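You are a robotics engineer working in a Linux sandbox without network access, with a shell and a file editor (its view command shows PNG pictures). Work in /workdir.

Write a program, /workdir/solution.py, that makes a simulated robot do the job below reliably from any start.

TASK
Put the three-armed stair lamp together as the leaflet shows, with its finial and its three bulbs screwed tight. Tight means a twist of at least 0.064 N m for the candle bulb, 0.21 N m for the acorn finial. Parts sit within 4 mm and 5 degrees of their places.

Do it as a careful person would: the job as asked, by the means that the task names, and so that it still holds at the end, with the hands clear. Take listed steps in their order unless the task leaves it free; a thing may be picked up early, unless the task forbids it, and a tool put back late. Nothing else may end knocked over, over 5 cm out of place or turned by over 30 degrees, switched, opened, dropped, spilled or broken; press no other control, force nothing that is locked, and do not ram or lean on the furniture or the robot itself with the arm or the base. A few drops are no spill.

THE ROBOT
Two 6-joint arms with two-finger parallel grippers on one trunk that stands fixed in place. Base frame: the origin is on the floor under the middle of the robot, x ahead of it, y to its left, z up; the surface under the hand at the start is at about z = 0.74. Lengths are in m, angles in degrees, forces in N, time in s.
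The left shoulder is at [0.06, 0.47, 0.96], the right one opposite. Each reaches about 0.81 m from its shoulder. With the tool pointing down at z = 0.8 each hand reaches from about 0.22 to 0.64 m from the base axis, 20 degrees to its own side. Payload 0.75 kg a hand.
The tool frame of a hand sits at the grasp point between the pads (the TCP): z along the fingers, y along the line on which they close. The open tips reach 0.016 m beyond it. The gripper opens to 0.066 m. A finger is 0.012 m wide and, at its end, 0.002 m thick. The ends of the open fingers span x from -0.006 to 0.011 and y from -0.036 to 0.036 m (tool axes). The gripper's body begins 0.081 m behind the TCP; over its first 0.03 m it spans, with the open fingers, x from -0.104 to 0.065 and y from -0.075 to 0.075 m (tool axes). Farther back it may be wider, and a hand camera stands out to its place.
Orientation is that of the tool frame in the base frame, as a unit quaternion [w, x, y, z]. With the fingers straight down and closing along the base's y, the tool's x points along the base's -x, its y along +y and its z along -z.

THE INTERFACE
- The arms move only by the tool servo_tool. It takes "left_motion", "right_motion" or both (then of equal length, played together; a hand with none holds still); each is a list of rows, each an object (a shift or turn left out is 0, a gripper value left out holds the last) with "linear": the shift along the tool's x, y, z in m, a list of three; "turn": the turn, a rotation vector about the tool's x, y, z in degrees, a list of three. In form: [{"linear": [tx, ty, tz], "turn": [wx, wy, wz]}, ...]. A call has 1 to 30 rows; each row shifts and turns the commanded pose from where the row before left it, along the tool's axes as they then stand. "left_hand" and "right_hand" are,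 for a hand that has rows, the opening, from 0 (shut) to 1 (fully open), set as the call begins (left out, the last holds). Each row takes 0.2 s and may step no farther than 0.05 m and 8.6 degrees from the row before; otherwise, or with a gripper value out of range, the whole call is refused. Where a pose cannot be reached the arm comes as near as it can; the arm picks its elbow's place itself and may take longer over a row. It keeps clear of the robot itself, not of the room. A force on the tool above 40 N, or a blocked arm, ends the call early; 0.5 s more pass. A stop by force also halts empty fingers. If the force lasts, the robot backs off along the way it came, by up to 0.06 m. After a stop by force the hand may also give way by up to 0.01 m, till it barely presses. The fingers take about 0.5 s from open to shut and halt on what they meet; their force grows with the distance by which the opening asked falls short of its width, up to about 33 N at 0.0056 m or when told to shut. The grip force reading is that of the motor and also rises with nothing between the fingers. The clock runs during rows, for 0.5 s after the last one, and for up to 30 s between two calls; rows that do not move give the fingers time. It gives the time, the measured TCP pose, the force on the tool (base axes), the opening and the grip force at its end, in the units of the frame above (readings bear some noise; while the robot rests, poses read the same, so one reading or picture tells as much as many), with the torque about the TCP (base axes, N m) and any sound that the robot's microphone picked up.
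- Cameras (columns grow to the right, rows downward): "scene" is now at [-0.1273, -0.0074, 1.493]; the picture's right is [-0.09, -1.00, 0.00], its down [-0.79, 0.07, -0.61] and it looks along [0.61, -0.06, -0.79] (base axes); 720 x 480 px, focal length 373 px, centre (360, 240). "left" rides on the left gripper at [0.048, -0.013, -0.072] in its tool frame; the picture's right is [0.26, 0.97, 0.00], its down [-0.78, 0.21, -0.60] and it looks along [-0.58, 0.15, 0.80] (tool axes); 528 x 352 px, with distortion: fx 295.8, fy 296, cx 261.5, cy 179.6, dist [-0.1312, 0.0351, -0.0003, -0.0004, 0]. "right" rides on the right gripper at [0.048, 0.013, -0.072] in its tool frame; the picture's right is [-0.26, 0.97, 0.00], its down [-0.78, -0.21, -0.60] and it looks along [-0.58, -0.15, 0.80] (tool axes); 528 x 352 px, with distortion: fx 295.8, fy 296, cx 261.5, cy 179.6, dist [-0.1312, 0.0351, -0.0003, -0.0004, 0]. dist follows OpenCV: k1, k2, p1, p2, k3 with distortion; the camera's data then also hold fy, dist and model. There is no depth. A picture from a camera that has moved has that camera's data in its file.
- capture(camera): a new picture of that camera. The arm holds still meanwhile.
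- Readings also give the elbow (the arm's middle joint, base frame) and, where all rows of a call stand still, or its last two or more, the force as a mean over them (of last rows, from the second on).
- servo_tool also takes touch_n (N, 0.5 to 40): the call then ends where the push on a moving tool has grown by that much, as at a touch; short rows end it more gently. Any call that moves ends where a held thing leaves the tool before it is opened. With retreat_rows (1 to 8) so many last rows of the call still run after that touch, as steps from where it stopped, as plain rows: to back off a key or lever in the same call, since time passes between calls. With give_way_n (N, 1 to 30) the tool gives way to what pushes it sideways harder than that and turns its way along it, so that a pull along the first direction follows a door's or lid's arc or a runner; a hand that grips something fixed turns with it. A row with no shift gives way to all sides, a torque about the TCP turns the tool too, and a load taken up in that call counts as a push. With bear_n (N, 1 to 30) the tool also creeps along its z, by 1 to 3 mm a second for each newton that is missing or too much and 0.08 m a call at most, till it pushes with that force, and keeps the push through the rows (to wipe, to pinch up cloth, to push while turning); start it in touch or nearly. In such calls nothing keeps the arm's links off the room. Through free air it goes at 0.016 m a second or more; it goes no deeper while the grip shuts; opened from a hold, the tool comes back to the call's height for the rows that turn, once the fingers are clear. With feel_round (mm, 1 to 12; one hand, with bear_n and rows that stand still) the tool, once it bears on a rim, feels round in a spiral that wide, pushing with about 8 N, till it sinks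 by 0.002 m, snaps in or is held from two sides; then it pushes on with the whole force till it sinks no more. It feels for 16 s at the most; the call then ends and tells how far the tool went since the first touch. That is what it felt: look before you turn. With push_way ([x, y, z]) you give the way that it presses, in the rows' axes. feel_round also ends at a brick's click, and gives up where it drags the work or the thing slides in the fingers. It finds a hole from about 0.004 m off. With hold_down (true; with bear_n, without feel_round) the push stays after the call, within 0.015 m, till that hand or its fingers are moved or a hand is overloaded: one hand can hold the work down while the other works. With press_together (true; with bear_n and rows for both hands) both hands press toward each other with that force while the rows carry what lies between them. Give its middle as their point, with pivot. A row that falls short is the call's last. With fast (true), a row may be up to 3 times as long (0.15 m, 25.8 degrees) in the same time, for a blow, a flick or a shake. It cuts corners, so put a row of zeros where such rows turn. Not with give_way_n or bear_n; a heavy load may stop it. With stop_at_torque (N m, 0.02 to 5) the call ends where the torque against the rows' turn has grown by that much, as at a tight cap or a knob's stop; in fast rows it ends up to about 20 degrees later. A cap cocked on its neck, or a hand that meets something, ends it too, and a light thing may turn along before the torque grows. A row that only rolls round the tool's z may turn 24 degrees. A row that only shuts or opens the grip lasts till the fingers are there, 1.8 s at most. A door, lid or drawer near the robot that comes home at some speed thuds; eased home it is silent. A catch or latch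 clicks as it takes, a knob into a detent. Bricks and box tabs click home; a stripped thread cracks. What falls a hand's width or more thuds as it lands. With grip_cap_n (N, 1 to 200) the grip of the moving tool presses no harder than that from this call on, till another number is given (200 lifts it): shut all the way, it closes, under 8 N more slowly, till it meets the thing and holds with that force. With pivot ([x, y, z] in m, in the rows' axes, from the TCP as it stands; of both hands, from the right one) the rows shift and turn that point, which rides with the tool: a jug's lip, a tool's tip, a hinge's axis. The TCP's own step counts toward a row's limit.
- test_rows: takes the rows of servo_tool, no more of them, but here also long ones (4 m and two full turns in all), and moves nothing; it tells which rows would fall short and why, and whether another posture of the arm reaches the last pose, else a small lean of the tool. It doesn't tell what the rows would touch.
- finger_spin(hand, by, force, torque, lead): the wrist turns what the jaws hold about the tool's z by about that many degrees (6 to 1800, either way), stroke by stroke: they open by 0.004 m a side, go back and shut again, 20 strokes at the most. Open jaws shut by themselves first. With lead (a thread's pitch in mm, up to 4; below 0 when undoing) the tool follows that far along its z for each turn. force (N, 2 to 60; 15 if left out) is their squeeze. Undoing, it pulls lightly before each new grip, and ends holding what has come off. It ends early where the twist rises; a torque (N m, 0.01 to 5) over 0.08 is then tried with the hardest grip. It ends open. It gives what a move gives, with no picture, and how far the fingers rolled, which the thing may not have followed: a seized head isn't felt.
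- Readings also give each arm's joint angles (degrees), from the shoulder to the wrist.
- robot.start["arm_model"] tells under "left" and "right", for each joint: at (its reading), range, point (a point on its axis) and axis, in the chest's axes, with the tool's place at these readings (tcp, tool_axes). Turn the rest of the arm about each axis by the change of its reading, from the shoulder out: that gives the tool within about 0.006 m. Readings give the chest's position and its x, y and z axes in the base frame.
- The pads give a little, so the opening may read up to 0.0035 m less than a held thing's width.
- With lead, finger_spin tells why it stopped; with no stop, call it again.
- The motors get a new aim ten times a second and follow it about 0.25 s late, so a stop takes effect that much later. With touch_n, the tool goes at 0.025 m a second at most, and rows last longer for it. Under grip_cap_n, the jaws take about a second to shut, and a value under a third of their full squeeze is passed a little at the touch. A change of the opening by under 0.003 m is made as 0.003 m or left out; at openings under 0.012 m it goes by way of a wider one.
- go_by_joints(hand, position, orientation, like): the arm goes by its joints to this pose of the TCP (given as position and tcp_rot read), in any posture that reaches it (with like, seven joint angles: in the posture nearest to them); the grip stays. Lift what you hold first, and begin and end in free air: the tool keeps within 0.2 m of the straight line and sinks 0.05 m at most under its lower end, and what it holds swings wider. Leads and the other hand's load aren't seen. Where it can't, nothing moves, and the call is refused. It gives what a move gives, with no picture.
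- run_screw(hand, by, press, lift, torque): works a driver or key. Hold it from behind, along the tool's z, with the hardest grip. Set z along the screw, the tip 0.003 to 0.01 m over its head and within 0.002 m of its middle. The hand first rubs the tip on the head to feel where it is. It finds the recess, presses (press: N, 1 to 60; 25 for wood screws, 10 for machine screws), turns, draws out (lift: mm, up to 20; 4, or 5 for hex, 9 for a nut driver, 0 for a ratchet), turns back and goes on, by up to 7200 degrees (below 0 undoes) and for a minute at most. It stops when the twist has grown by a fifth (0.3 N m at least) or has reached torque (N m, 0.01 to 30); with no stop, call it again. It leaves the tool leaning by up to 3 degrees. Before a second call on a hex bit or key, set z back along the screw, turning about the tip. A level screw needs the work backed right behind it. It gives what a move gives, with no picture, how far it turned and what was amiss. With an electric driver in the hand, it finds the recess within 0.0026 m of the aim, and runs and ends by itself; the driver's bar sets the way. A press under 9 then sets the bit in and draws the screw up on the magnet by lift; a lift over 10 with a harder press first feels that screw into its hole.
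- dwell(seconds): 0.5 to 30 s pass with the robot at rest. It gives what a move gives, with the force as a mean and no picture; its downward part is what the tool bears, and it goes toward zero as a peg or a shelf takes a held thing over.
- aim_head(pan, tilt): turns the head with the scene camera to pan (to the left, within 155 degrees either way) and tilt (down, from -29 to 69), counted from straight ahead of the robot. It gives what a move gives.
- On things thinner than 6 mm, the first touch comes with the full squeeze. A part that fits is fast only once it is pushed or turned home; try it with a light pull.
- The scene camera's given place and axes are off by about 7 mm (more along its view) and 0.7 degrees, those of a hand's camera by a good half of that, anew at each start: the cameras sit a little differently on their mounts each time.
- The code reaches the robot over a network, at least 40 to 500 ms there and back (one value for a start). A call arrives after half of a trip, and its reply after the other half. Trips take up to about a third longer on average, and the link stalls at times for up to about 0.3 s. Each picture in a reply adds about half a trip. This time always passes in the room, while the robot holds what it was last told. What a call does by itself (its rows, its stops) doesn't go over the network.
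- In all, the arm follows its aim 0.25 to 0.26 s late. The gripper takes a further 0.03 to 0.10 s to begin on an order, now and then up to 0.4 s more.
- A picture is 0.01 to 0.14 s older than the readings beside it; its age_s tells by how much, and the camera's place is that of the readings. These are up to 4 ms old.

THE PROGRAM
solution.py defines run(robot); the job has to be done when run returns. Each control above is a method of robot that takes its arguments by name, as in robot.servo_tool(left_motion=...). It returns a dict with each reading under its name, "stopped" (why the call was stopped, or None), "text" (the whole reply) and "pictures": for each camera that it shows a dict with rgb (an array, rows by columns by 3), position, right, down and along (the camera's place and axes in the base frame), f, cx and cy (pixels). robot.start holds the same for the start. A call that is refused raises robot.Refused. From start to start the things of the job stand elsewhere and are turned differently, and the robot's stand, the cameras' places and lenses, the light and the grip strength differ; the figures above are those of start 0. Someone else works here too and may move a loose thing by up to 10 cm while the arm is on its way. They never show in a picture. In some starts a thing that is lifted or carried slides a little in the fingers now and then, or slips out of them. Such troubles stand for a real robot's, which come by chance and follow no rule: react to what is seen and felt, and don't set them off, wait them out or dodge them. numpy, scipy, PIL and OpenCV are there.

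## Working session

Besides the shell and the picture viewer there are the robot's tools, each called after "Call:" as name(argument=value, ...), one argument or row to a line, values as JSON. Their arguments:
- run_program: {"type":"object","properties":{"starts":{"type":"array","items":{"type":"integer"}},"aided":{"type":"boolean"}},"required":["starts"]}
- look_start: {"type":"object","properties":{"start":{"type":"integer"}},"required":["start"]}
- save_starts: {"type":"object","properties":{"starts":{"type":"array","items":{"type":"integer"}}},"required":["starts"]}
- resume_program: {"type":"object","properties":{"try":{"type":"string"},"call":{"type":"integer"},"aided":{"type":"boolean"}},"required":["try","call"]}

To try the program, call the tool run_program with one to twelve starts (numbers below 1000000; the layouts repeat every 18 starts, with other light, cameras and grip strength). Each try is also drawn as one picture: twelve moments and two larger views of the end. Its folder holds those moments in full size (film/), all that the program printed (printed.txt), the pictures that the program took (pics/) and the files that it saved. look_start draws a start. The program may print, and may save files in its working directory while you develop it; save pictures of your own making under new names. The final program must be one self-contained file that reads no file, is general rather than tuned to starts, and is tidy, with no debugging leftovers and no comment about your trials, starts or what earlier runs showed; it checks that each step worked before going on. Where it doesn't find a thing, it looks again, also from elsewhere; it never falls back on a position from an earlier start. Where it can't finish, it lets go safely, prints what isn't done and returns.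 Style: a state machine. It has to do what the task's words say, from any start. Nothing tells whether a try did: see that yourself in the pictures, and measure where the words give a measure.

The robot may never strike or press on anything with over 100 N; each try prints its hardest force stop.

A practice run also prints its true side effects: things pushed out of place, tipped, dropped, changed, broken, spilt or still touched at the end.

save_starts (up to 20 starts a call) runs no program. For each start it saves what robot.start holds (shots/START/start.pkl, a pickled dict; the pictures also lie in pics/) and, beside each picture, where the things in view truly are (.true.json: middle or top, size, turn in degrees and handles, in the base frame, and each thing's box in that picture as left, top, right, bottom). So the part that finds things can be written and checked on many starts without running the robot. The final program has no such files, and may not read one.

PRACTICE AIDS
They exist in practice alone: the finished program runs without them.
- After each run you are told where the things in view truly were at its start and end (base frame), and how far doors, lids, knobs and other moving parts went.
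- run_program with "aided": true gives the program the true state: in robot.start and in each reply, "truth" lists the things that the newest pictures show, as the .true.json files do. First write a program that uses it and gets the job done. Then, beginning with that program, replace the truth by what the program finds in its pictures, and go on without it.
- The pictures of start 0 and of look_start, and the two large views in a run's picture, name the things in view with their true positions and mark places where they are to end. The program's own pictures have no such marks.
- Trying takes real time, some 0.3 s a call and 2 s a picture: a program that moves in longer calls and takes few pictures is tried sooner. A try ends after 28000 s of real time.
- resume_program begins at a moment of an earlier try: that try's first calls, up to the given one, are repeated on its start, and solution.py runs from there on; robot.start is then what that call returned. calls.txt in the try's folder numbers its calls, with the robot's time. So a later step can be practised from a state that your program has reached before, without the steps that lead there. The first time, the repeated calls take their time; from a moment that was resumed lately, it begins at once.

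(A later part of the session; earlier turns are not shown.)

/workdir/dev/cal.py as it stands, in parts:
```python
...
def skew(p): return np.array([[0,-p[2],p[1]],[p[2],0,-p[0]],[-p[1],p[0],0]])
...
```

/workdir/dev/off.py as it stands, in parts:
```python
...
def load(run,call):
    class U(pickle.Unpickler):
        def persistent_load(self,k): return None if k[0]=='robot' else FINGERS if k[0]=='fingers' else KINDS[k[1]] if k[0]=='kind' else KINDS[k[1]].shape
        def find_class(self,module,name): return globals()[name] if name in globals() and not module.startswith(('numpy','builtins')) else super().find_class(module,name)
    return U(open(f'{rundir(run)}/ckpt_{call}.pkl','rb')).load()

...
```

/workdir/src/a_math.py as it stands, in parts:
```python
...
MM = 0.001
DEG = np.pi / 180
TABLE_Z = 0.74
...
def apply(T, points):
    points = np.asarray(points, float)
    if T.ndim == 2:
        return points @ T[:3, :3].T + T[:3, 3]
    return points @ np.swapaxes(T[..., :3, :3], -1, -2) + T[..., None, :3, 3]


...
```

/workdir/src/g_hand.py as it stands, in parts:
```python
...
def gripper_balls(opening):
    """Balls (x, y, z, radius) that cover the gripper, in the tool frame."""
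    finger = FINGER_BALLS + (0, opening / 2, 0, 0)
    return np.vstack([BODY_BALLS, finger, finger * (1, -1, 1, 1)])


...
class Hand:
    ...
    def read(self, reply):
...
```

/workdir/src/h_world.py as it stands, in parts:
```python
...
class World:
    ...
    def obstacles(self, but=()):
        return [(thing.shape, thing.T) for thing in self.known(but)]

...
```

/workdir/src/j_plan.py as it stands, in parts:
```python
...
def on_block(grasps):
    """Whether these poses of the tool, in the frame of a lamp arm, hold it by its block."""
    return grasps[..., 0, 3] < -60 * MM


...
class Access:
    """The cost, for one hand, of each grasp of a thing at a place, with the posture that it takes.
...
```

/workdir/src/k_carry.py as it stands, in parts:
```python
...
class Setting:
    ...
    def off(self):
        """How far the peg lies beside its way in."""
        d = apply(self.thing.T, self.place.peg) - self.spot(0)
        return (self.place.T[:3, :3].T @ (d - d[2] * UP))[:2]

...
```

```bash
cd /workdir; python3 dev/lg.py 034_start124 168 260 | cut -c1-190 | head -70;  python3 dev/lg.py 034_start124 303 340 -c | cut -c1-230 | head -50
```

```text
170 released True None 0.02 [([0.333, 0.114, 0.834], -5.0, 0, [0.74, 0.928])]
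170 STATE choose_job
170 site [327.42 112.34] cost 12.06 True []
170 STATE take
170 take arm 9 left pitch 25.0 yaw 180.0 cost 0.43 [  18.72   47.37   72.27   29.93   66.92 -107.79]
183 settled [ 1.11 -0.5   0.12  0.28 -0.97  0.34]
184 grip 15.5 15.6
186 in hand [-0.   -0.5  -0.   -0.53 -0.08  2.01] sag [ 0.12  1.8  -0.04 -0.45  0.34  0.26]
186 STATE set_down
186 put arm on foot [228.51  66.35 857.32] cost 1.47 [ 65.6   27.2   96.89 -27.36  61.04 109.24]
186 TROUBLE no free way for the left hand
186 STATE recover
187 STATE put_aside
187 STATE set_down
187 put arm on foot [228.51  66.35 857.32] cost 1.67 [ 65.6   27.2   96.89 -27.36  61.04 109.24]
187 TROUBLE no free way for the left hand
187 STATE recover
188 STATE put_aside
188 STATE set_down
188 put arm on None [544.14 291.85 810.31] cost 1.65 [  18.66   47.57   72.22   30.39   67.29 -107.97]
190   seen [ 0.46  0.46 37.67] virtual [-0.61 -0.38 37.8 ] tilt [ 0.25 -0.33 -0.18] F [ 0.19 -5.51 -3.19] e 0.7
192   seen [ 1.22  2.77 13.01] virtual [ 0.68  2.39 13.21] tilt [ 0.03 -0.11  0.32] F [-1.12 -0.89  0.4 ] e 0.7
195   hover [-0.79 -1.07  5.79] virtual [-0.8  -1.06  5.79] tilt [0.42 0.26 0.54] F [-1.92  3.84 -0.41] e 1.0
196   pressed [-0.55 -0.69  1.49] virtual [-0.01  0.02 -1.21] tilt [-0.19  0.09  0.32] F [ 0.31 -0.4   2.9 ] e 0.9
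197   pressed [-0.63 -1.26  0.68] virtual [-0.02 -0.04 -3.02] tilt [0.05 0.34 0.2 ] F [-0.94  4.79  2.39] e 0.6
198   seen [-0.16 -1.05  0.51] virtual [ 0.04  0.   -3.24] tilt [0.06 0.14 0.14] F [-0.94  4.79  2.39] e 0.6
198 STATE let_go
203 released True None 1.6 [([0.533, 0.263, 0.779], 64.0, 0, [0.746, 0.813])]
204 STATE choose_job
204 site [327.3  111.79] cost 12.05 True []
204 STATE take
204 take arm 8 left pitch 25.0 yaw 180.0 cost 0.47 [   1.79   22.98  123.38   13.37   58.42 -162.78]
208 TROUBLE the arm is not where it was
208 STATE recover
209 STATE choose_job
209 STATE inspect
212 find arm 8 0.71 False [354.83 488.98 758.79]
212 STATE choose_job
212 site [327.38 111.82] cost 12.06 True []
212 STATE take
212 take arm 7 left pitch 25.0 yaw 180.0 cost 0.49 [  -4.15   33.2   102.66   38.19   46.23 -103.86]
221 settled [ 0.43  0.   -0.2  -0.34  1.6  -1.2 ]
222 grip 15.5 15.6
224 in hand [ 0.    0.    0.   -0.45  0.02 -0.94] sag [-0.01  1.34  0.26 -0.54 -0.2   0.29]
224 STATE set_down
224 put arm on foot [228.6   66.29 857.32] cost 1.17 [ 65.4   26.93  96.7  -26.71  61.11 108.62]
224 TROUBLE no free way for the left hand
224 STATE recover
225 STATE put_aside
225 STATE set_down
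225 put arm on foot [228.6   66.29 857.32] cost 1.29 [ 65.4   26.93  96.7  -26.71  61.11 108.62]
225 TROUBLE no free way for the left hand
225 STATE recover
226 STATE put_aside
226 STATE set_down
226 put arm on None [475.82 492.9  802.98] cost 1.56 [  -4.19   33.11  102.55   38.16   46.44 -103.78]
228   seen [ 0.46  0.39 38.41] virtual [ 0.01  0.15 38.3 ] tilt [ 0.17 -0.38 -0.43] F [-0.81 -3.82 -3.4 ] e 0.6
230   seen [ 0.12  0.5  13.62] virtual [-0.5   0.51 13.6 ] tilt [ 0.09 -0.14  0.06] F [-0.51 -0.39 -0.3 ] e 0.2
233   hover [-0.52 -1.57  5.59] virtual [-0.52 -1.57  5.59] tilt [ 0.38 -0.04  0.49] F [ 0.84  3.09 -0.  ] e 0.6
234   pressed [-0.28  0.78 -0.44] virtual [-0.02  0.   -1.42] tilt [-0.12  0.07  0.22] F [ 0.69 -0.57  4.1 ] e 1.0
235   seen [ 0.23  0.84 -0.61] virtual [-0.03 -0.18 -1.2 ] tilt [-0.12  0.03  0.21] F [ 0.69 -0.57  4.1 ] e 1.0
235 STATE let_go
240 released False None 0.19 [([0.466, 0.452, 0.762], 118.0, 52, [0.717, 0.807])]
241 STATE choose_job
241 STATE inspect
244 find arm 7 0.67 False [461.48 450.57 760.72]
244 STATE choose_job
244 site [327.48 111.85] cost 12.07 True []
244 STATE take
244 take arm 9 left pitch 25.0 yaw 180.0 cost 2.35 [  18.81   47.15   72.69   30.2    66.51 -107.66]
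303 > capture left
303 STATE choose_job
303 STATE take
303 take arm 8 left pitch 25.0 yaw 180.0 cost 4.59 [-25.24  41.89 108.77  22.84  81.65 120.39]
304 > servo_tool left rows3 {'left_hand': 0.41818181818181815, 'grip_cap_n': 200} t549 p[228.9  66.9 921.9] F[ 0.8 -2.  -0.1] M[ 0.03 -0.01  0.02] w27.9 g0 
305 > go_by_joints left rows0 {} t551 p[228.6  66.2 981.5] F[ 0.2 -1.2 -0.9] M[-0.02 -0.02  0.07] w27.9 g0 
306 > go_by_joints left rows0 {} t552 p[340.4 187.3 954.3] F[0.1 0.1 1. ] M[-0.02 -0.06 -0.05] w27.9 g0 
307 > go_by_joints left rows0 {} t554 p[389.9 325.2 937.8] F[0.1 0.  0.8] M[-0.01 -0.05 -0.01] w27.9 g0 
308 > go_by_joints left rows0 {} t555 p[381.2 453.6 874. ] F[0.5 0.5 1.3] M[ 0.01  0.02 -0.07] w27.9 g0 
309 > go_by_joints left rows0 {} t557 p[321.5 548.  824.9] F[0.  0.6 0. ] M[-0.05  0.01 -0.07] w27.9 g0 
310 > go_by_joints left rows0 {} t558 p[322.9 547.6 795.5] F[-2.1 -1.7  1.3] M[-0.03  0.1   0.  ] w27.9 g0 
311 > capture left
312 > servo_tool left rows3 {} t560 p[318.  528.5 782.1] F[1.2 0.4 2. ] M[-0.02  0.04 -0.09] w27.9 g0 
313 > capture left
314 > servo_tool left rows6 {} t562 p[315.5 510.2 768.4] F[2.4 7.  9.4] M[ 0.1  -0.06 -0.08] w27.3 g0 
315 > servo_tool left rows4 {} t564 p[315.5 510.3 768.2] F[ 3.3 11.  12.9] M[ 0.18 -0.02 -0.08] w26.9 g0 
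315 TROUBLE the left hand has run into something
315 STATE recover
316 > dwell right rows0 {'seconds': 0.5} t565 p[ 319.5 -448.2 1059.3] F[ 0.1  0.5 -0.6] M[-0.03  0.04  0.01] w29.8 g0 
317 > servo_tool left rows3 {'left_hand': 0.41818181818181815, 'grip_cap_n': 200} t567 p[315.5 510.3 768.2] F[ 2.1  9.7 14. ] M[ 0.18 -0.04 -0.09] w27.0 g0 
318 > servo_tool left rows7 {} t569 p[323.1 546.1 793. ] F[ 0.1  0.  -2.1] M[0.01 0.05 0.05] w27.9 g0 
318 STATE choose_job
318 STATE take
318 take arm 8 left pitch 20.0 yaw 180.0 cost 6.44 [-27.5   40.36 111.79  25.86  78.52 117.93]
319 > servo_tool left rows3 {'left_hand': 0.41818181818181815, 'grip_cap_n': 200} t575 p[323.9 547.  794.2] F[ 0.6  0.  -2.2] M[-0.04  0.07  0.02] w27.9 g0 
320 > go_by_joints left rows0 {} t576 p[319.7 548.3 794.7] F[ 2.   1.4 -2.8] M[0.01 0.09 0.03] w27.9 g0 
321 > capture left
322 > servo_tool left rows3 {} t578 p[317.2 526.5 780.5] F[ 1.2 -0.5  1. ] M[ 0.    0.09 -0.03] w27.9 g0 
323 > capture left
324 > servo_tool left rows6 {} t581 p[315.  507.2 768.5] F[1.5 1.5 1.9] M[ 0.04  0.05 -0.06] w27.9 g0 
325 > servo_tool left rows3 {} t582 p[315.  507.3 768.2] F[1.6 5.4 7.5] M[ 0.09  0.05 -0.02] w27.3 g0 
326 > servo_tool left rows3 {} t584 p[315.  507.5 768. ] F[ 3.7  7.  10.5] M[ 0.13 -0.03 -0.03] w26.9 g0 
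326 TROUBLE the left hand has run into something
326 STATE recover
327 > dwell right rows0 {'seconds': 0.5} t585 p[ 319.5 -448.2 1059.3] F[ 0.4 -0.6 -0.3] M[ 0.02 -0.02 -0.03] w29.8 g0 
328 > servo_tool left rows3 {'left_hand': 0.41818181818181815, 'grip_cap_n': 200} t587 p[315.  507.5 768. ] F[ 3.6  6.7 10.4] M[ 0.13 -0.08 -0.04] w27.0 g0 
329 > servo_tool left rows7 {} t589 p[319.7 547.9 793.7] F[ 0.  -0.8 -1.7] M[ 0.03 -0.03  0.01] w27.9 g0 
329 STATE choose_job
329 STATE take
329 take arm 8 left pitch 20.0 yaw 180.0 cost 6.71 [-27.57  40.37 111.9   25.96  78.44 117.85]
330 > servo_tool left rows3 {'left_hand': 0.41818181818181815, 'grip_cap_n': 200} t596 p[320.5 548.8 794.7] F[ 0.6 -0.4 -1.8] M[ 0.01 -0.07  0.03] w27.9 g0 
331 > go_by_joints left rows0 {} t597 p[321.7 549.9 795.7] F[-1.6 -0.1 -2. ] M[ 0.02 -0.08  0.  ] w27.9 g0 
332 > capture left
333 > servo_tool left rows3 {} t599 p[317.1 528.2 781. ] F[-0.1  0.3  0.9] M[0.02 0.11 0.  ] w27.9 g0 
334 > capture left
335 > servo_tool left rows6 {} t602 p[314.2 510.6 768. ] F[ 2.2  6.6 10.2] M[ 0.13  0.04 -0.05] w26.9 g0 
336 > servo_tool left rows4 {} t603 p[314.2 510.6 768. ] F[ 2.9 11.2 13.9] M[ 0.19  0.   -0.05] w26.9 g0 
336 TROUBLE the left hand has run into something
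336 STATE recover
337 > dwell right rows0 {'seconds': 0.5} t604 p[ 319.5 -448.2 1059.3] F[0.2 0.6 0.1] M[-0.03  0.01  0.01] w29.8 g0 
```

View /workdir/runs/034_start124/film.png

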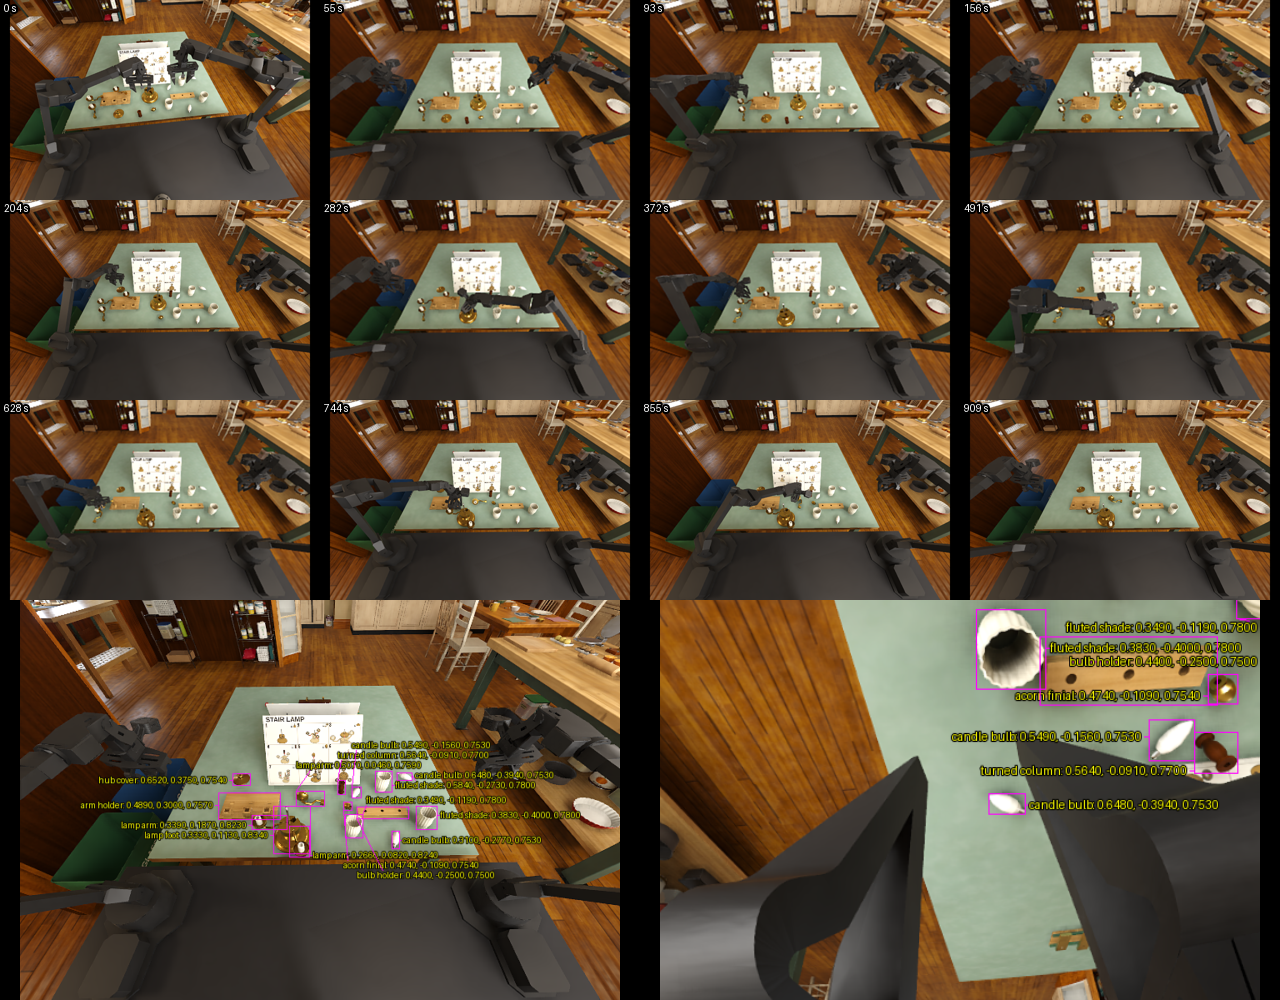

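```bash
cd /workdir; rm -f tmp/a.png; python3 dev/ov.py 034_start124 "[311,313,323,334,377,379,381,383,384,385,386,387,388,389,390]" 3 1.2; python3 dev/lg.py 034_start124 384 395 | cut -c1-190;  python3 dev/lg.py 034_start124 430 523 | grep -v "seen\|hover\|pressed\|STATE" | cut -c1-190; cat src/j_plan.py | sed -n '62,215p'
```

```text
['311 left', '313 left', '323 left', '334 left', '388 left', '390 left']
385 STATE choose_job
385 STATE take
385 take arm 8 left pitch 20.0 yaw 180.0 cost 5.48 [-27.56  40.43 111.8   25.93  78.54 117.88]
391 settled [ 0.19  0.06  0.06 -0.22  0.96 -1.14]
392 grip 15.7 15.6
394 in hand [ 6.    0.05  0.   -0.71 -3.43 -1.25] sag [ 0.02  1.15  0.44 -0.3  -0.48  0.25]
394 STATE set_down
394 put arm on foot [337.71 220.45 857.26] cost 4.04 [ 42.09  18.42 109.75  26.25  42.71 -67.03]
431 take arm 7 left pitch -30.0 yaw 270.0 cost 0.41 [ 52.59  52.08  64.97 -24.97  53.45  69.86]
440 settled [ 0.18 -0.32  0.04  0.2  -0.04 -0.07]
441 grip 20.5 21.2
443 in hand [-0.28 -0.19 -0.12 -0.06  0.18 -0.29] sag [ 0.11  1.94 -0.02  0.19  0.47  0.1 ]
443 put arm on None [528.29 111.92 779.2 ] cost 1.1 [ 29.69  52.64  63.71  28.33  51.99 -71.14]
458 released True None 56.26 [([0.501, 0.087, 0.759], 1.0, 57, [0.716, 0.803])]
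459 take arm 7 left pitch -60.0 yaw 240.0 cost 1.13 [ 43.02  50.06  70.15 -27.03  43.96 -40.26]
469 settled [-0.17 -0.2  -0.08  0.57  1.04 -0.47]
470 grip 19.2 21.2
472 in hand [ 1.39 -2.26 -0.1   0.1   0.13 -1.81] sag [-0.05  1.56  0.75 -0.25 -0.17  0.54]
472 put arm on None [513.29  36.92 779.2 ] cost 3.03 [ 48.88  59.45  50.18 -21.98  55.46 -43.41]
486 released True None 56.06 [([0.484, 0.014, 0.759], -2.0, 57, [0.716, 0.803])]
487 take arm 7 left pitch -25.0 yaw 0.0 cost 5.34 [32.92 66.01 52.94 60.48 72.47 -3.1 ]
497 settled [-0.37  0.65 -0.48  4.33 -3.56  5.26]
498 grip 15.5 15.6
500 in hand [ 5.99 -0.63 -0.02  5.65 -3.63  3.58] sag [-0.01  1.56  0.88 -0.33 -0.2   0.45]
500 TROUBLE the arm cannot be set down as it is held
501 TROUBLE the arm cannot be set down as it is held
502 TROUBLE the arm cannot be set down as it is held
503 TROUBLE the arm cannot be set down as it is held
504 put arm on None [495.   119.6  803.87] cost 2.3 [ 37.17  57.36  54.65  27.23  54.92 117.56]
520 released False None 1.51 [([0.484, 0.085, 0.781], 98.0, 52, [0.71, 0.852])]
    return [Place(shift(z=height * MM), parent, (ROD_TOP - height) * MM)]


def free_places(world, thing):
    """The places for a thing, in the lamp and in its holder, that no other has taken."""
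    name = thing.kind.name
    places = [place for holder in world.all(name + ' holder') if holder.known for place in holder_places(holder)]
    if name in ('bulb', 'shade'):
        places += [place for arm in world.all('arm') if arm.in_lamp for place in lamp_places(name, arm)]
    elif name in ('arm', 'cover', 'column', 'finial'):
        places += [place for foot in world.all('foot') if foot.known for place in lamp_places(name, foot)]
    others = [other for other in world.all(name) if other.known and other is not thing]
    return [place for place in places if all(gap(place.T, other.T)[0] > 25 * MM for other in others)]


def find_seat(world, thing):
    """Notes the place, if any, in which a thing is seen to stand, and lets it ride with that."""
    thing.seat = None
    for place in free_places(world, thing):
        off, peg = inv(place.T) @ thing.T, place.error(thing)
        if norm(peg[:2]) < 12 * MM and -8 * MM < peg[2] < place.depth + 8 * MM and lean(off) < 25 * DEG:
            if thing.kind.is_round or abs(heading(off[:3, 0])) < 20 * DEG:
                thing.seat = place
    thing.pass_to(thing.seat.parent if thing.seat else None)


def strain(q, at_need=False):
    """How awkward postures are for fine work: stretched out, with a straight wrist, or twisted."""
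    stretched, straight = np.maximum(55 * DEG - q[..., 2], 0), np.maximum(28 * DEG - np.abs(q[..., 4]), 0)
    cost = (stretched / (14 * DEG)) ** 2 + (straight / (8 * DEG)) ** 2 + 4 * (q[..., 4] < 0)
    cost += (q[..., 3] / (90 * DEG)) ** 2 + 0.3 * (q[..., 5] / np.pi) ** 2
    return np.where(within_limits(q, at_need) & (np.abs(q[..., 4]) > (10 if at_need else 12) * DEG), cost, np.inf)


def upright_frame(thing, T):
    """The pose of a round thing spun so that its y axis is level; that of another thing as it is."""
    if not thing.kind.is_round or abs(T[2, 2]) > 0.9:
        return T
    return T @ rz(np.arctan2(-T[2, 1], -T[2, 0]))


def on_block(grasps):
    """Whether these poses of the tool, in the frame of a lamp arm, hold it by its block."""
    return grasps[..., 0, 3] < -60 * MM


def backed(grasps, distance):
    """Grasps drawn back from the thing: along the fingers, or from a block toward its top."""
    drawn = grasps.copy()
    drawn[..., :3, 3] += distance * np.where(on_block(grasps)[..., None], UP, -grasps[..., :3, 2])
    return drawn


def blindness(hand, tools, point):
    """For each pose of the tool, a cost that grows as a point nears the border of the hand's pictures."""
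    seen = apply(inv(tools @ hand.camera.local), point[None])[:, 0]
    outward = (np.abs(seen[:, :2]) / np.maximum(seen[:, 2:], 1 * MM) / (0.95, 0.62)).max(1)
    return 6 * np.clip((outward - 0.55) / 0.4, 0, 1.5) ** 2


class Access:
    """The cost, for one hand, of each grasp of a thing at a place, with the posture that it takes.

    The grasps are the tool's poses in the thing's frame: those of its kind, or others with the row of the kind's
    grasp from which they stem.
    """

    def __init__(self, world, hand, thing, place, obstacles, grasps=None, row=None):
        kind, held = thing.kind, grasps is not None
        grasps = grasps if held else kind.grasps
        rows = np.full(len(grasps), row) if held else np.arange(len(grasps))
        self.hand, self.place, self.frame = hand, place, upright_frame(thing, place.T)
        self.tools, width, wide = self.frame @ grasps, kind.width[rows], kind.opening[rows]
        last, extra = self.frame, np.where(kind.leeway[rows] < 8 * MM, 1.5, 0)
        if place.gate:
            extra += blindness(hand, shift(z=place.gate + 8 * MM) @ self.tools, apply(place.T, place.mouth))
        if place.peg.any():
            extra += np.where(on_block(grasps), 0, np.inf)
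        stages = [(shift(z=place.clear_height) @ self.tools, width)]
        if place.snug:
            stages.append((self.frame @ place.tipped @ grasps, width))
            last = moved(last, (HALF_IN + 3 * MM) * UP)
        stages[:0] = [(last @ grasps, wide), (last @ backed(grasps, STANDOFF), wide)]
        q = hand.postures(np.stack([poses for poses, _ in stages]))
        cost = np.where(np.abs(q - q[0]).max((0, 3)) < 45 * DEG, strain(q, held).max(0), np.inf)
        branch, each = np.argmin(cost, 1), np.arange(len(grasps))
        q, self.cost = q[:, each, branch], cost[each, branch]
        self.q = q[0]
        slant = np.arccos(np.clip(-self.tools[:, 2, 2], -1, 1))
        self.cost += np.where(slant < 80 * DEG, (slant / (55 * DEG)) ** 2 + extra, np.inf)
        for stage, (_, openings) in enumerate(stages):
            for opening in np.unique(openings):
                live = np.flatnonzero(np.isfinite(self.cost) & (openings == opening))
                if not len(live):
                    continue
                room = world.clearance(hand, q[stage, live], opening, obstacles, 12 * MM, others=False)
                fits = room > (-0.5 if held else 1) * MM
                self.cost[live] += np.where(fits, ((12 * MM - room) / (8 * MM)) ** 2, np.inf)
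                if stage == 0 and not held:
                    balls, itself = gripper_balls(opening), [(thing.shape, np.eye(4))]
                    room = world.gaps(apply(grasps[live], balls[:, :3]), balls[:, 3], itself, 5 * MM)
                    self.cost[live[room < 2 * MM]] = np.inf
        self.cost += world.rng.uniform(0, min(thing.troubles, 3), len(grasps))
        self.best = int(np.argmin(self.cost))
        self.open = np.isfinite(self.cost[self.best])


class Move:
    """One hand's way to take a thing from one place to another."""

    def __init__(self, kind, source, target):
        self.hand, self.source, self.target = source.hand, source, target
        putting = np.repeat(target.cost.reshape(-1, YAWS).min(1), YAWS) if kind.is_round else target.cost[kind.squared]
        self.grasp = int(np.argmin(source.cost + putting))
        self.cost = source.cost[self.grasp] + putting[self.grasp]


def easiest(world, thing, place, obstacles):
    """The access of the hand that takes a thing at a place more easily."""
    return min((Access(world, hand, thing, place, obstacles) for hand in world.hands), key=lambda a: a.cost[a.best])


def free_spots(world, radius, obstacles, wishes):
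    """For each wished place, a nearby one on the table with room for a thing of this radius and a hand."""
    grid = np.mgrid[0.24:0.68:0.015, -0.62:0.62:0.015].reshape(2, -1).T
    grid = grid[world.on_table(grid) > radius + 20 * MM]
    column = np.stack([np.c_[grid, np.full(len(grid), TABLE_Z + z)] for z in (0.01, 0.04, 0.08, 0.14)], 1)
    room = world.gaps(column, radius + np.array([0, 0, 0.01, 0.03]), obstacles, 45 * MM)
    spots = []
    for wish in wishes:
        cost = np.linalg.norm(grid - wish, axis=1) - 3 * room + np.where(room < 12 * MM, np.inf, 0)
        if len(cost) and np.isfinite(cost.min()):
            spot = grid[np.argmin(cost)]
            spots += [spot] if all(norm(spot - other) > 0.04 for other in spots) else []
    return spots


def stopovers(world, thing, rests=None):
    """Places where a thing can be put down and taken anew, in one of its stable rests unless others are given."""
    kind, places, obstacles = thing.kind, [], world.obstacles(but=[thing]) + world.reserved
    wishes = [(0.3, 0), (0.45, 0)] + [(x, side * y) for side in (1, -1)
                                      for x, y in ((0.3, 0.2), (0.48, 0.16), (0.32, 0.38), (0.5, 0.4))]
    for spot in free_spots(world, thing.shape.radius, obstacles, wishes):
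        for rest in rests or kind.stable_rests():
            lying = lean(rest) > 1 * DEG
            places += [Place(shift(*spot, TABLE_Z) @ rz(yaw) @ rest, cost=2.0 * lying + 6 * norm(spot - (0.38, 0)))
                       for yaw in ([0] if kind.is_round and not lying else np.arange(8) * np.pi / 4)]
    for place in free_places(world, thing) if kind.name == 'bulb' else ():
        rest = [(shape, T) for shape, T in obstacles if shape is not place.parent.shape]
        if not place.in_lamp and world.load_clearance(thing, place.T[None], rest)[0] > 3 * MM:
            place.cost = 1.0
            places.append(place)
    return places
```

View /workdir/tmp/a.png

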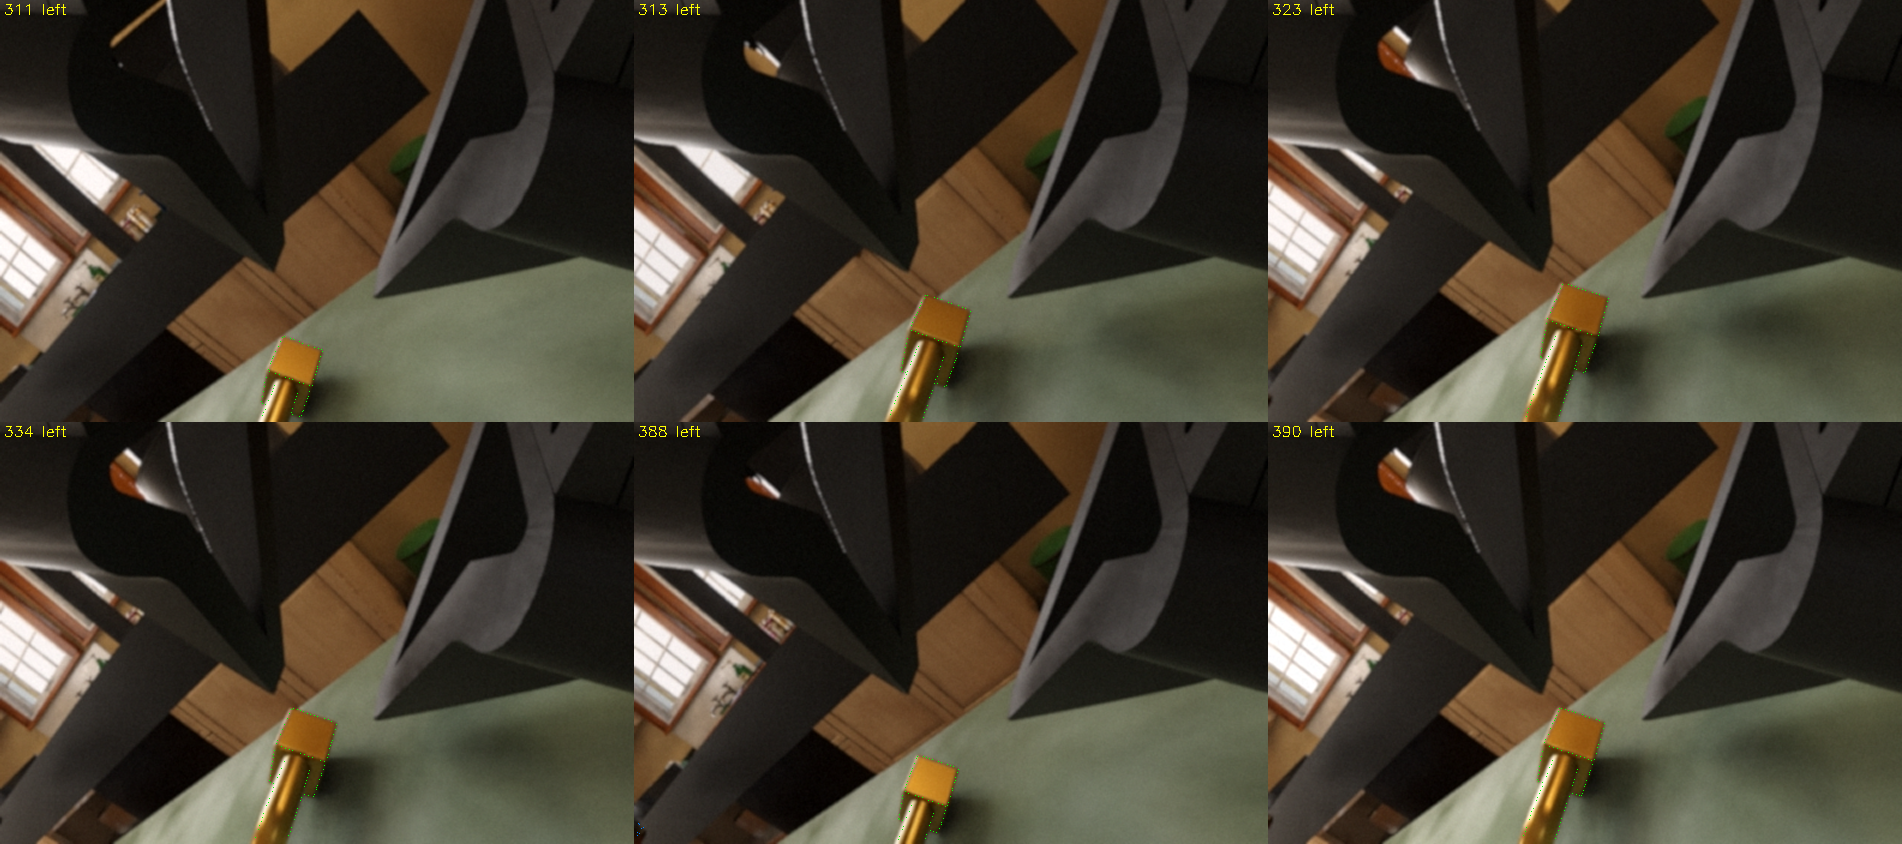

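```bash
cd /workdir; sed -n '215,330p' src/j_plan.py; python3 dev/lg.py 034_start124 487 501 -c -f | cut -c1-220 | grep -v "fit.*\(shade\|bulb\|leaflet\|finial\|column\|cover\)"
```

```text
def first_move(world, thing, goals):
    """The cost of the cheapest chain of moves that brings a thing to one of the goals, and its first move.

    A thing is not put down where what is still to come would bar the way to it.
    """
    regrasp = 7.0
    obstacles = world.obstacles(but=[thing])

    def accesses(place, to_come=world.to_come * (thing.kind.name != 'foot')):
        return [Access(world, hand, thing, place, obstacles + to_come) for hand in world.hands]

    def cheapest(sources, ends):
        """From the accesses of one place to any of (accesses, cost of the rest)."""
        options = [(Move(thing.kind, source, target), rest) for targets, rest in ends
                   for source, target in zip(sources, targets) if source.open and target.open]
        return min(((move.cost + rest, move) for move, rest in options), key=lambda o: o[0], default=(np.inf, None))

    here = accesses(thing.place, [])
    if not any(access.open for access in here):
        return np.inf, None
    ends = [(accesses(goal), goal.cost) for goal in goals]
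    if thing.kind.name == 'arm' and world.to_come:
        by_block = on_block(thing.kind.grasps)
        ends = [(end, cost + min(2 * regrasp, *(access.cost[by_block].min() for access in end))) for end, cost in ends]
    cost, move = cheapest(here, ends)
    if cost > regrasp + 1 + min(goal.cost for goal in goals):
        stops = [accesses(place) for place in stopovers(world, thing)]
        reach = ends
        for _ in range(2):
            reach = [(stop, regrasp + stop[0].place.cost + cheapest(stop, reach)[0]) for stop in stops]
            reach = ends + sorted((end for end in reach if np.isfinite(end[1])), key=lambda end: end[1])[:40]
            cost, move = cheapest(here, reach)
            if cost < 2 * regrasp + 2:
                break
    return cost, move


def blockers(world, thing):
    """The loose parts that keep the hands from a thing."""
    loose = [other for other in world.known(but=[thing]) if other.is_loose]
    access = easiest(world, thing, thing.place, world.obstacles(but=[thing, *loose]))
    return [other for other in loose if access.open
            and np.isinf(Access(world, access.hand, thing, thing.place, [(other.shape, other.T)]).cost[access.best])]


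# ---------------------------------------------------------------- choosing where the lamp stands

FOOT_RADIUS, LAMP_RADIUS = 70 * MM, 136 * MM


class Site:
    """The best spot for the foot: one from which the blocks and all screwed parts are in easy reach.

    The more reluctance, the more it takes to have the foot moved; a former choice is kept unless it is much worse.
    """

    def __init__(self, world, reluctance, former=None):
        foot = world.all('foot')[0]
        here, upright = foot.T[:2, 3], rz(heading(foot.T[:3, 0]))
        grid = np.mgrid[0.32:0.56:0.01, -0.24:0.245:0.01].reshape(2, -1).T
        grid = grid[(world.on_table(grid) > FOOT_RADIUS + 10 * MM) & (np.linalg.norm(grid - here, axis=1) > 15 * MM)]
        spots = np.vstack([here, grid])
        way = np.linalg.norm(spots - here, axis=1)
        cost = 8 * way + reluctance * (way > 0)

        def postures_at(hand, tools):
            return hand.postures(np.array([shift(*spot, TABLE_Z) for spot in spots])[:, None] @ tools)

        sockets = [apply(upright @ T, (ARM_SPAN * MM, 0, 0.18)) for T in SLOTS]
        above = np.array([moved(TOOL_DOWN, point) for point in sockets + [0.235 * UP]])
        elbows = np.nan_to_num([postures_at(hand, above)[..., 0, 2] for hand in world.hands]).max(0)
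        cost += np.where(elbows > 30 * DEG, (np.maximum(55 * DEG - elbows, 0) / (14 * DEG)) ** 2, 99).sum(1)
        arms = np.mean([arm.middle for arm in world.all('arm')], 0)
        hand = min(world.hands, key=lambda hand: norm(arms - shoulder(hand.side)))
        grasps = world.kinds['arm'].grasps[on_block(world.kinds['arm'].grasps)][[3, 5]]
        for place in lamp_places('arm', None):
            stages = [postures_at(hand, upright @ place.local @ T @ grasps) for T in (shift(z=0.065), place.tipped)]
            cost += np.minimum(strain(np.array(stages)).max(0).min(2), 20).mean(1)
        for hand in world.hands:
            farthest = np.max([np.linalg.norm(spots + s[:2] - shoulder(hand.side)[:2], axis=1) for s in sockets], 0)
            cost += 25 * np.clip(farthest - 0.64, 0, 0.12)
        track = here + np.linspace(0, 1, 12)[:, None, None] * (spots - here)
        blocking = {}
        for thing in world.known(but=[foot]):
            outline = apply(thing.T, thing.shape.skin[:150])[:, :2]
            apart = np.linalg.norm(track[..., None, :] - outline, axis=3).min(2)
            passing = (apart[1:].min(0) < np.minimum(FOOT_RADIUS + 12 * MM, apart[0] - 1 * MM)) & (way > 0)
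            if thing.kind.is_part:
                blocking[thing] = passing | (apart[-1] < LAMP_RADIUS + (35 if thing.kind.name == 'shade' else 15) * MM)
                cost += 2.5 * blocking[thing]
            else:
                room = apart[-1] - (LAMP_RADIUS if thing.kind.name == 'leaflet' else FOOT_RADIUS + 10 * MM)
                cost += 99 * (passing | (room < 0)) + 30 * np.maximum(0.09 - room, 0)
        if former:
            cost -= 3 * (np.linalg.norm(spots - former.place.T[:2, 3], axis=1) < 5 * MM)
        best = np.argmin(cost)
        self.cost, self.reached = cost[best], best == 0
        self.place = Place(shift(*spots[best], TABLE_Z) @ upright)
        self.room = [(world.free_room, self.place.T)] + [(foot.shape, shift(*spot, TABLE_Z)) for spot in track[:, best]]
        self.lamp = [(foot.shape, self.place.T)]
        for name in ('arm', 'cover', 'column', 'finial'):
            self.lamp += [(world.kinds[name].shape, self.place.T @ place.local) for place in lamp_places(name, None)]
        self.lamp += [(world.kinds['bulb'].shape, T @ lamp_places('bulb', None)[0].local) for _, T in self.lamp[1:4]]
        lasting = world.obstacles(but=[foot, *blocking]) + self.lamp
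        self.in_the_way = [thing for thing, blocks in blocking.items()
                           if blocks[best] or not easiest(world, thing, thing.place, lasting).open]
487 > capture scene
487   fit foot#3 s0.81 n117 [ 0.  -0.   0.1  0.3 -0.  -0.2] sig [0.1 0.1 0.1 0.4 0.3 0.6]
487   fit arm holder#1 s0.56 n53 [-0.  -0.   0.4 -0.3 -0.3 -0. ] sig [0.1 0.1 0.1 0.4 0.2 0.5]
487   fit arm#7 s0.81 n26 [ 0.1  0.1 -0.5 -0.2  0.7 -0.1] sig [0.6 0.7 0.5 0.7 0.6 1. ]
487   fit arm#9 s0.70 n57 [-0.   0.1  0.1  0.3 -0.1  0.1] sig [0.2 0.2 0.2 0.4 0.3 0.7]
487   fit arm#8 s0.71 n61 [ 0.1  0.2 -0.1 -0.2  0.  -0.2] sig [0.4 0.4 0.3 0.5 0.4 0.7]
487 STATE choose_job
487 STATE take
487 take arm 7 left pitch -25.0 yaw 0.0 cost 5.34 [32.92 66.01 52.94 60.48 72.47 -3.1 ]
488 > servo_tool left rows3 {'left_hand': 0.41818181818181815, 'grip_cap_n': 200} t859 p[494.4  40.5 825. ] F[ 2.4 -4.3 -0.1] M[ 0.02 -0.01 -0.02] w27.9 g0 
489 > go_by_joints left rows0 {} t861 p[444.4  72.1 826.9] F[ 4.1 -3.1 -1.3] M[ 0.   -0.05 -0.01] w27.9 g0 
490 > go_by_joints left rows0 {} t863 p[446.6  65.  798.5] F[ 0.8 -0.1  2. ] M[ 0.02 -0.02 -0.1 ] w27.9 g0 
491 > capture left
491   fit arm#7 s0.72 n395 [-0.3 -1.3 -1.2 -0.3  0.7  0.6] sig [0.6 0.7 0.5 0.7 0.8 1. ]
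492 > servo_tool left rows3 {} t865 p[445.9  42.9 786.4] F[-4.3  2.2  2.8] M[ 0.02 -0.02 -0.03] w27.9 g0 
493 > capture left
493   fit arm#7 s0.77 n386 [-0.3 -0.1 -0.4 -0.3  0.1  0.3] sig [0.3 0.3 0.3 0.5 0.5 0.6]
494 > servo_tool left rows6 {} t868 p[449.4  26.7 771.1] F[-4.6  3.3  3. ] M[-0.01  0.   -0.02] w27.9 g0 
495 > servo_tool left rows4 {} t870 p[449.9  25.6 771.3] F[-2.5  5.2  3.1] M[ 0.03 -0.03 -0.07] w27.9 g0 
496 > servo_tool left rows3 {} t871 p[448.2  25.1 771.2] F[ 3.3 -1.1 -1.5] M[ 0.   -0.06 -0.03] w27.9 g0 
497 > servo_tool left rows3 {} t872 p[440.7  19.  771.4] F[ 0.1  0.1 -0.9] M[-0.02 -0.02 -0.03] w27.9 g0 
497 settled [-0.37  0.65 -0.48  4.33 -3.56  5.26]
498 > servo_tool left rows7 {'left_hand': 0.0, 'grip_cap_n': 200} t875 p[440.8  18.  771.7] F[ 0.7 -0.8 -0.5] M[ 0.    0.08 -0.01] w15.5 g21 
498 grip 15.5 15.6
499 > servo_tool left rows7 {} t877 p[440.8  17.9 806.1] F[ 5.  -3.3 -2.8] M[-0.01  0.05  0.04] w15.5 g21 
500 > capture left
500   fit arm#7 s0.78 n207 [ 0.   0.1  0.1 -0.1  0.1 -0.9] sig [0.1 0.1 0.1 0.6 0.5 0.6]
500 in hand [ 5.99 -0.63 -0.02  5.65 -3.63  3.58] sag [-0.01  1.56  0.88 -0.33 -0.2   0.45]
500 STATE set_down
500 TROUBLE the arm cannot be set down as it is held
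500 STATE recover
501 > dwell right rows0 {'seconds': 0.5} t879 p[ 319.5 -448.2 1059.3] F[-1.2  0.  -0.2] M[ 0.02 -0.02  0.01] w29.8 g0 
501 STATE put_aside
501 STATE set_down
501 TROUBLE the arm cannot be set down as it is held
501 STATE recover
```

```bash
cd /workdir; ls runs/034_start124 | tr '\n' ' '; cat > tmp/t.py <<'E'
exec(open('/workdir/dev/off.py').read())
for ck,idx in ((303,8),(487,7)):
    job=load('034_start124',ck); w=job.world; th=w.things[idx]; h=w.hands[0]
    a=Access(w,h,th,th.place,w.obstacles(but=[th])); K=th.kind
    for r in np.flatnonzero(on_block(K.grasps)&np.isfinite(a.cost)):
        b=gripper_balls(K.opening[r]); c=apply(a.tools[r],b[:,:3]); z=c[:,2]-b[:,3]-TABLE_Z; k=np.argmin(z)
        print(ck,K.pitch[r]/DEG,K.skew[r]/DEG,round(K.opening[r]/MM,1),round(a.cost[r],1),'room',round(z[k]/MM,1),b[k]/MM)
E
python3 tmp/t.py; python3 dev/brief.py 034_start119 034_start120 | grep '!!' | cut -c1-700
```

```text
calls.txt ckpt_114.pkl ckpt_145.pkl ckpt_170.pkl ckpt_204.pkl ckpt_212.pkl ckpt_244.pkl ckpt_288.pkl ckpt_303.pkl ckpt_318.pkl ckpt_329.pkl ckpt_339.pkl ckpt_370.pkl ckpt_385.pkl ckpt_416.pkl ckpt_431.pkl ckpt_459.pkl ckpt_487.pkl ckpt_50.pkl ckpt_83.pkl film film.png log.pkl pics printed.txt solution.py 303 5.0 6.0 27.6 4.9 room 2.1 [  7.63 -14.53  15.2    0.92]
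303 10.0 6.0 27.6 5.0 room 1.8 [  7.63 -14.53  15.2    0.92]
303 14.999999999999998 6.0 27.6 4.4 room 1.6 [  7.63 -14.53  15.2    0.92]
303 20.0 6.0 27.6 4.6 room 1.4 [  7.63 -14.53  15.2    0.92]
303 25.0 6.0 27.6 5.2 room 1.2 [  7.63 -14.53  15.2    0.92]
303 -25.0 6.0 27.6 4.7 room 1.2 [-1.24 14.53 15.2   0.92]
487 20.0 6.0 27.6 10.8 room 2.5 [  7.63 -14.53  15.2    0.92]
487 25.0 6.0 27.6 11.0 room 2.3 [  7.63 -14.53  15.2    0.92]
487 -25.0 6.0 27.6 5.3 room 2.3 [-1.24 14.53 15.2   0.92]
377 cover 10 l p-15 y300 c0.08 !!382 the cover is not where it was
430 column 14 r p-38 y225 c1.73 ->foot(342,151) c3.44 !!498 the column does not find its way in ->foot(342,151) c5.87 !!567 the column does not find its way in ->None(510,10) c1.27 relT  lean 0/0
586 column 14 l p-30 y60 c0.75 ->foot(342,151) c0.61 !!660 the column does not find its way in ->foot(342,151) c0.7 relT [-0.47 -0.25 1.65] lean 0/0
139 column 14 l p30 y180 c0.54 ->None(270,-155) c0.61 !!159 the column does not show in the fingers as it should ->None(270,-155) c1.14 !!163 the column does not show in the fingers as it should ->None(272,243) c1.02 !!171 the column does not show in the fingers as it should ->None(272,243) c0.6 !!175 the column does not show in the fingers as it should ->None(270,-155) c1.6 !!194 the column does not show in the fingers as it should ->None(270,-155) c1.03 !!201 the column does not show in the fingers as it should relT  lean 1/0
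285 arm 8 l p-35 y0 c0.99 ->foot(220,74) c2.21 !!295 the left arm did not get where it was sent: stopped (left hand
431 cover 10 l p-15 y345 c0.08 !!442 the left hand was stopped: stopped in row 6 (left hand): the h
562 finial 15 r p75 y0 c0.66 !!574 the right hand was stopped: stopped in row 5 (right hand): the
```

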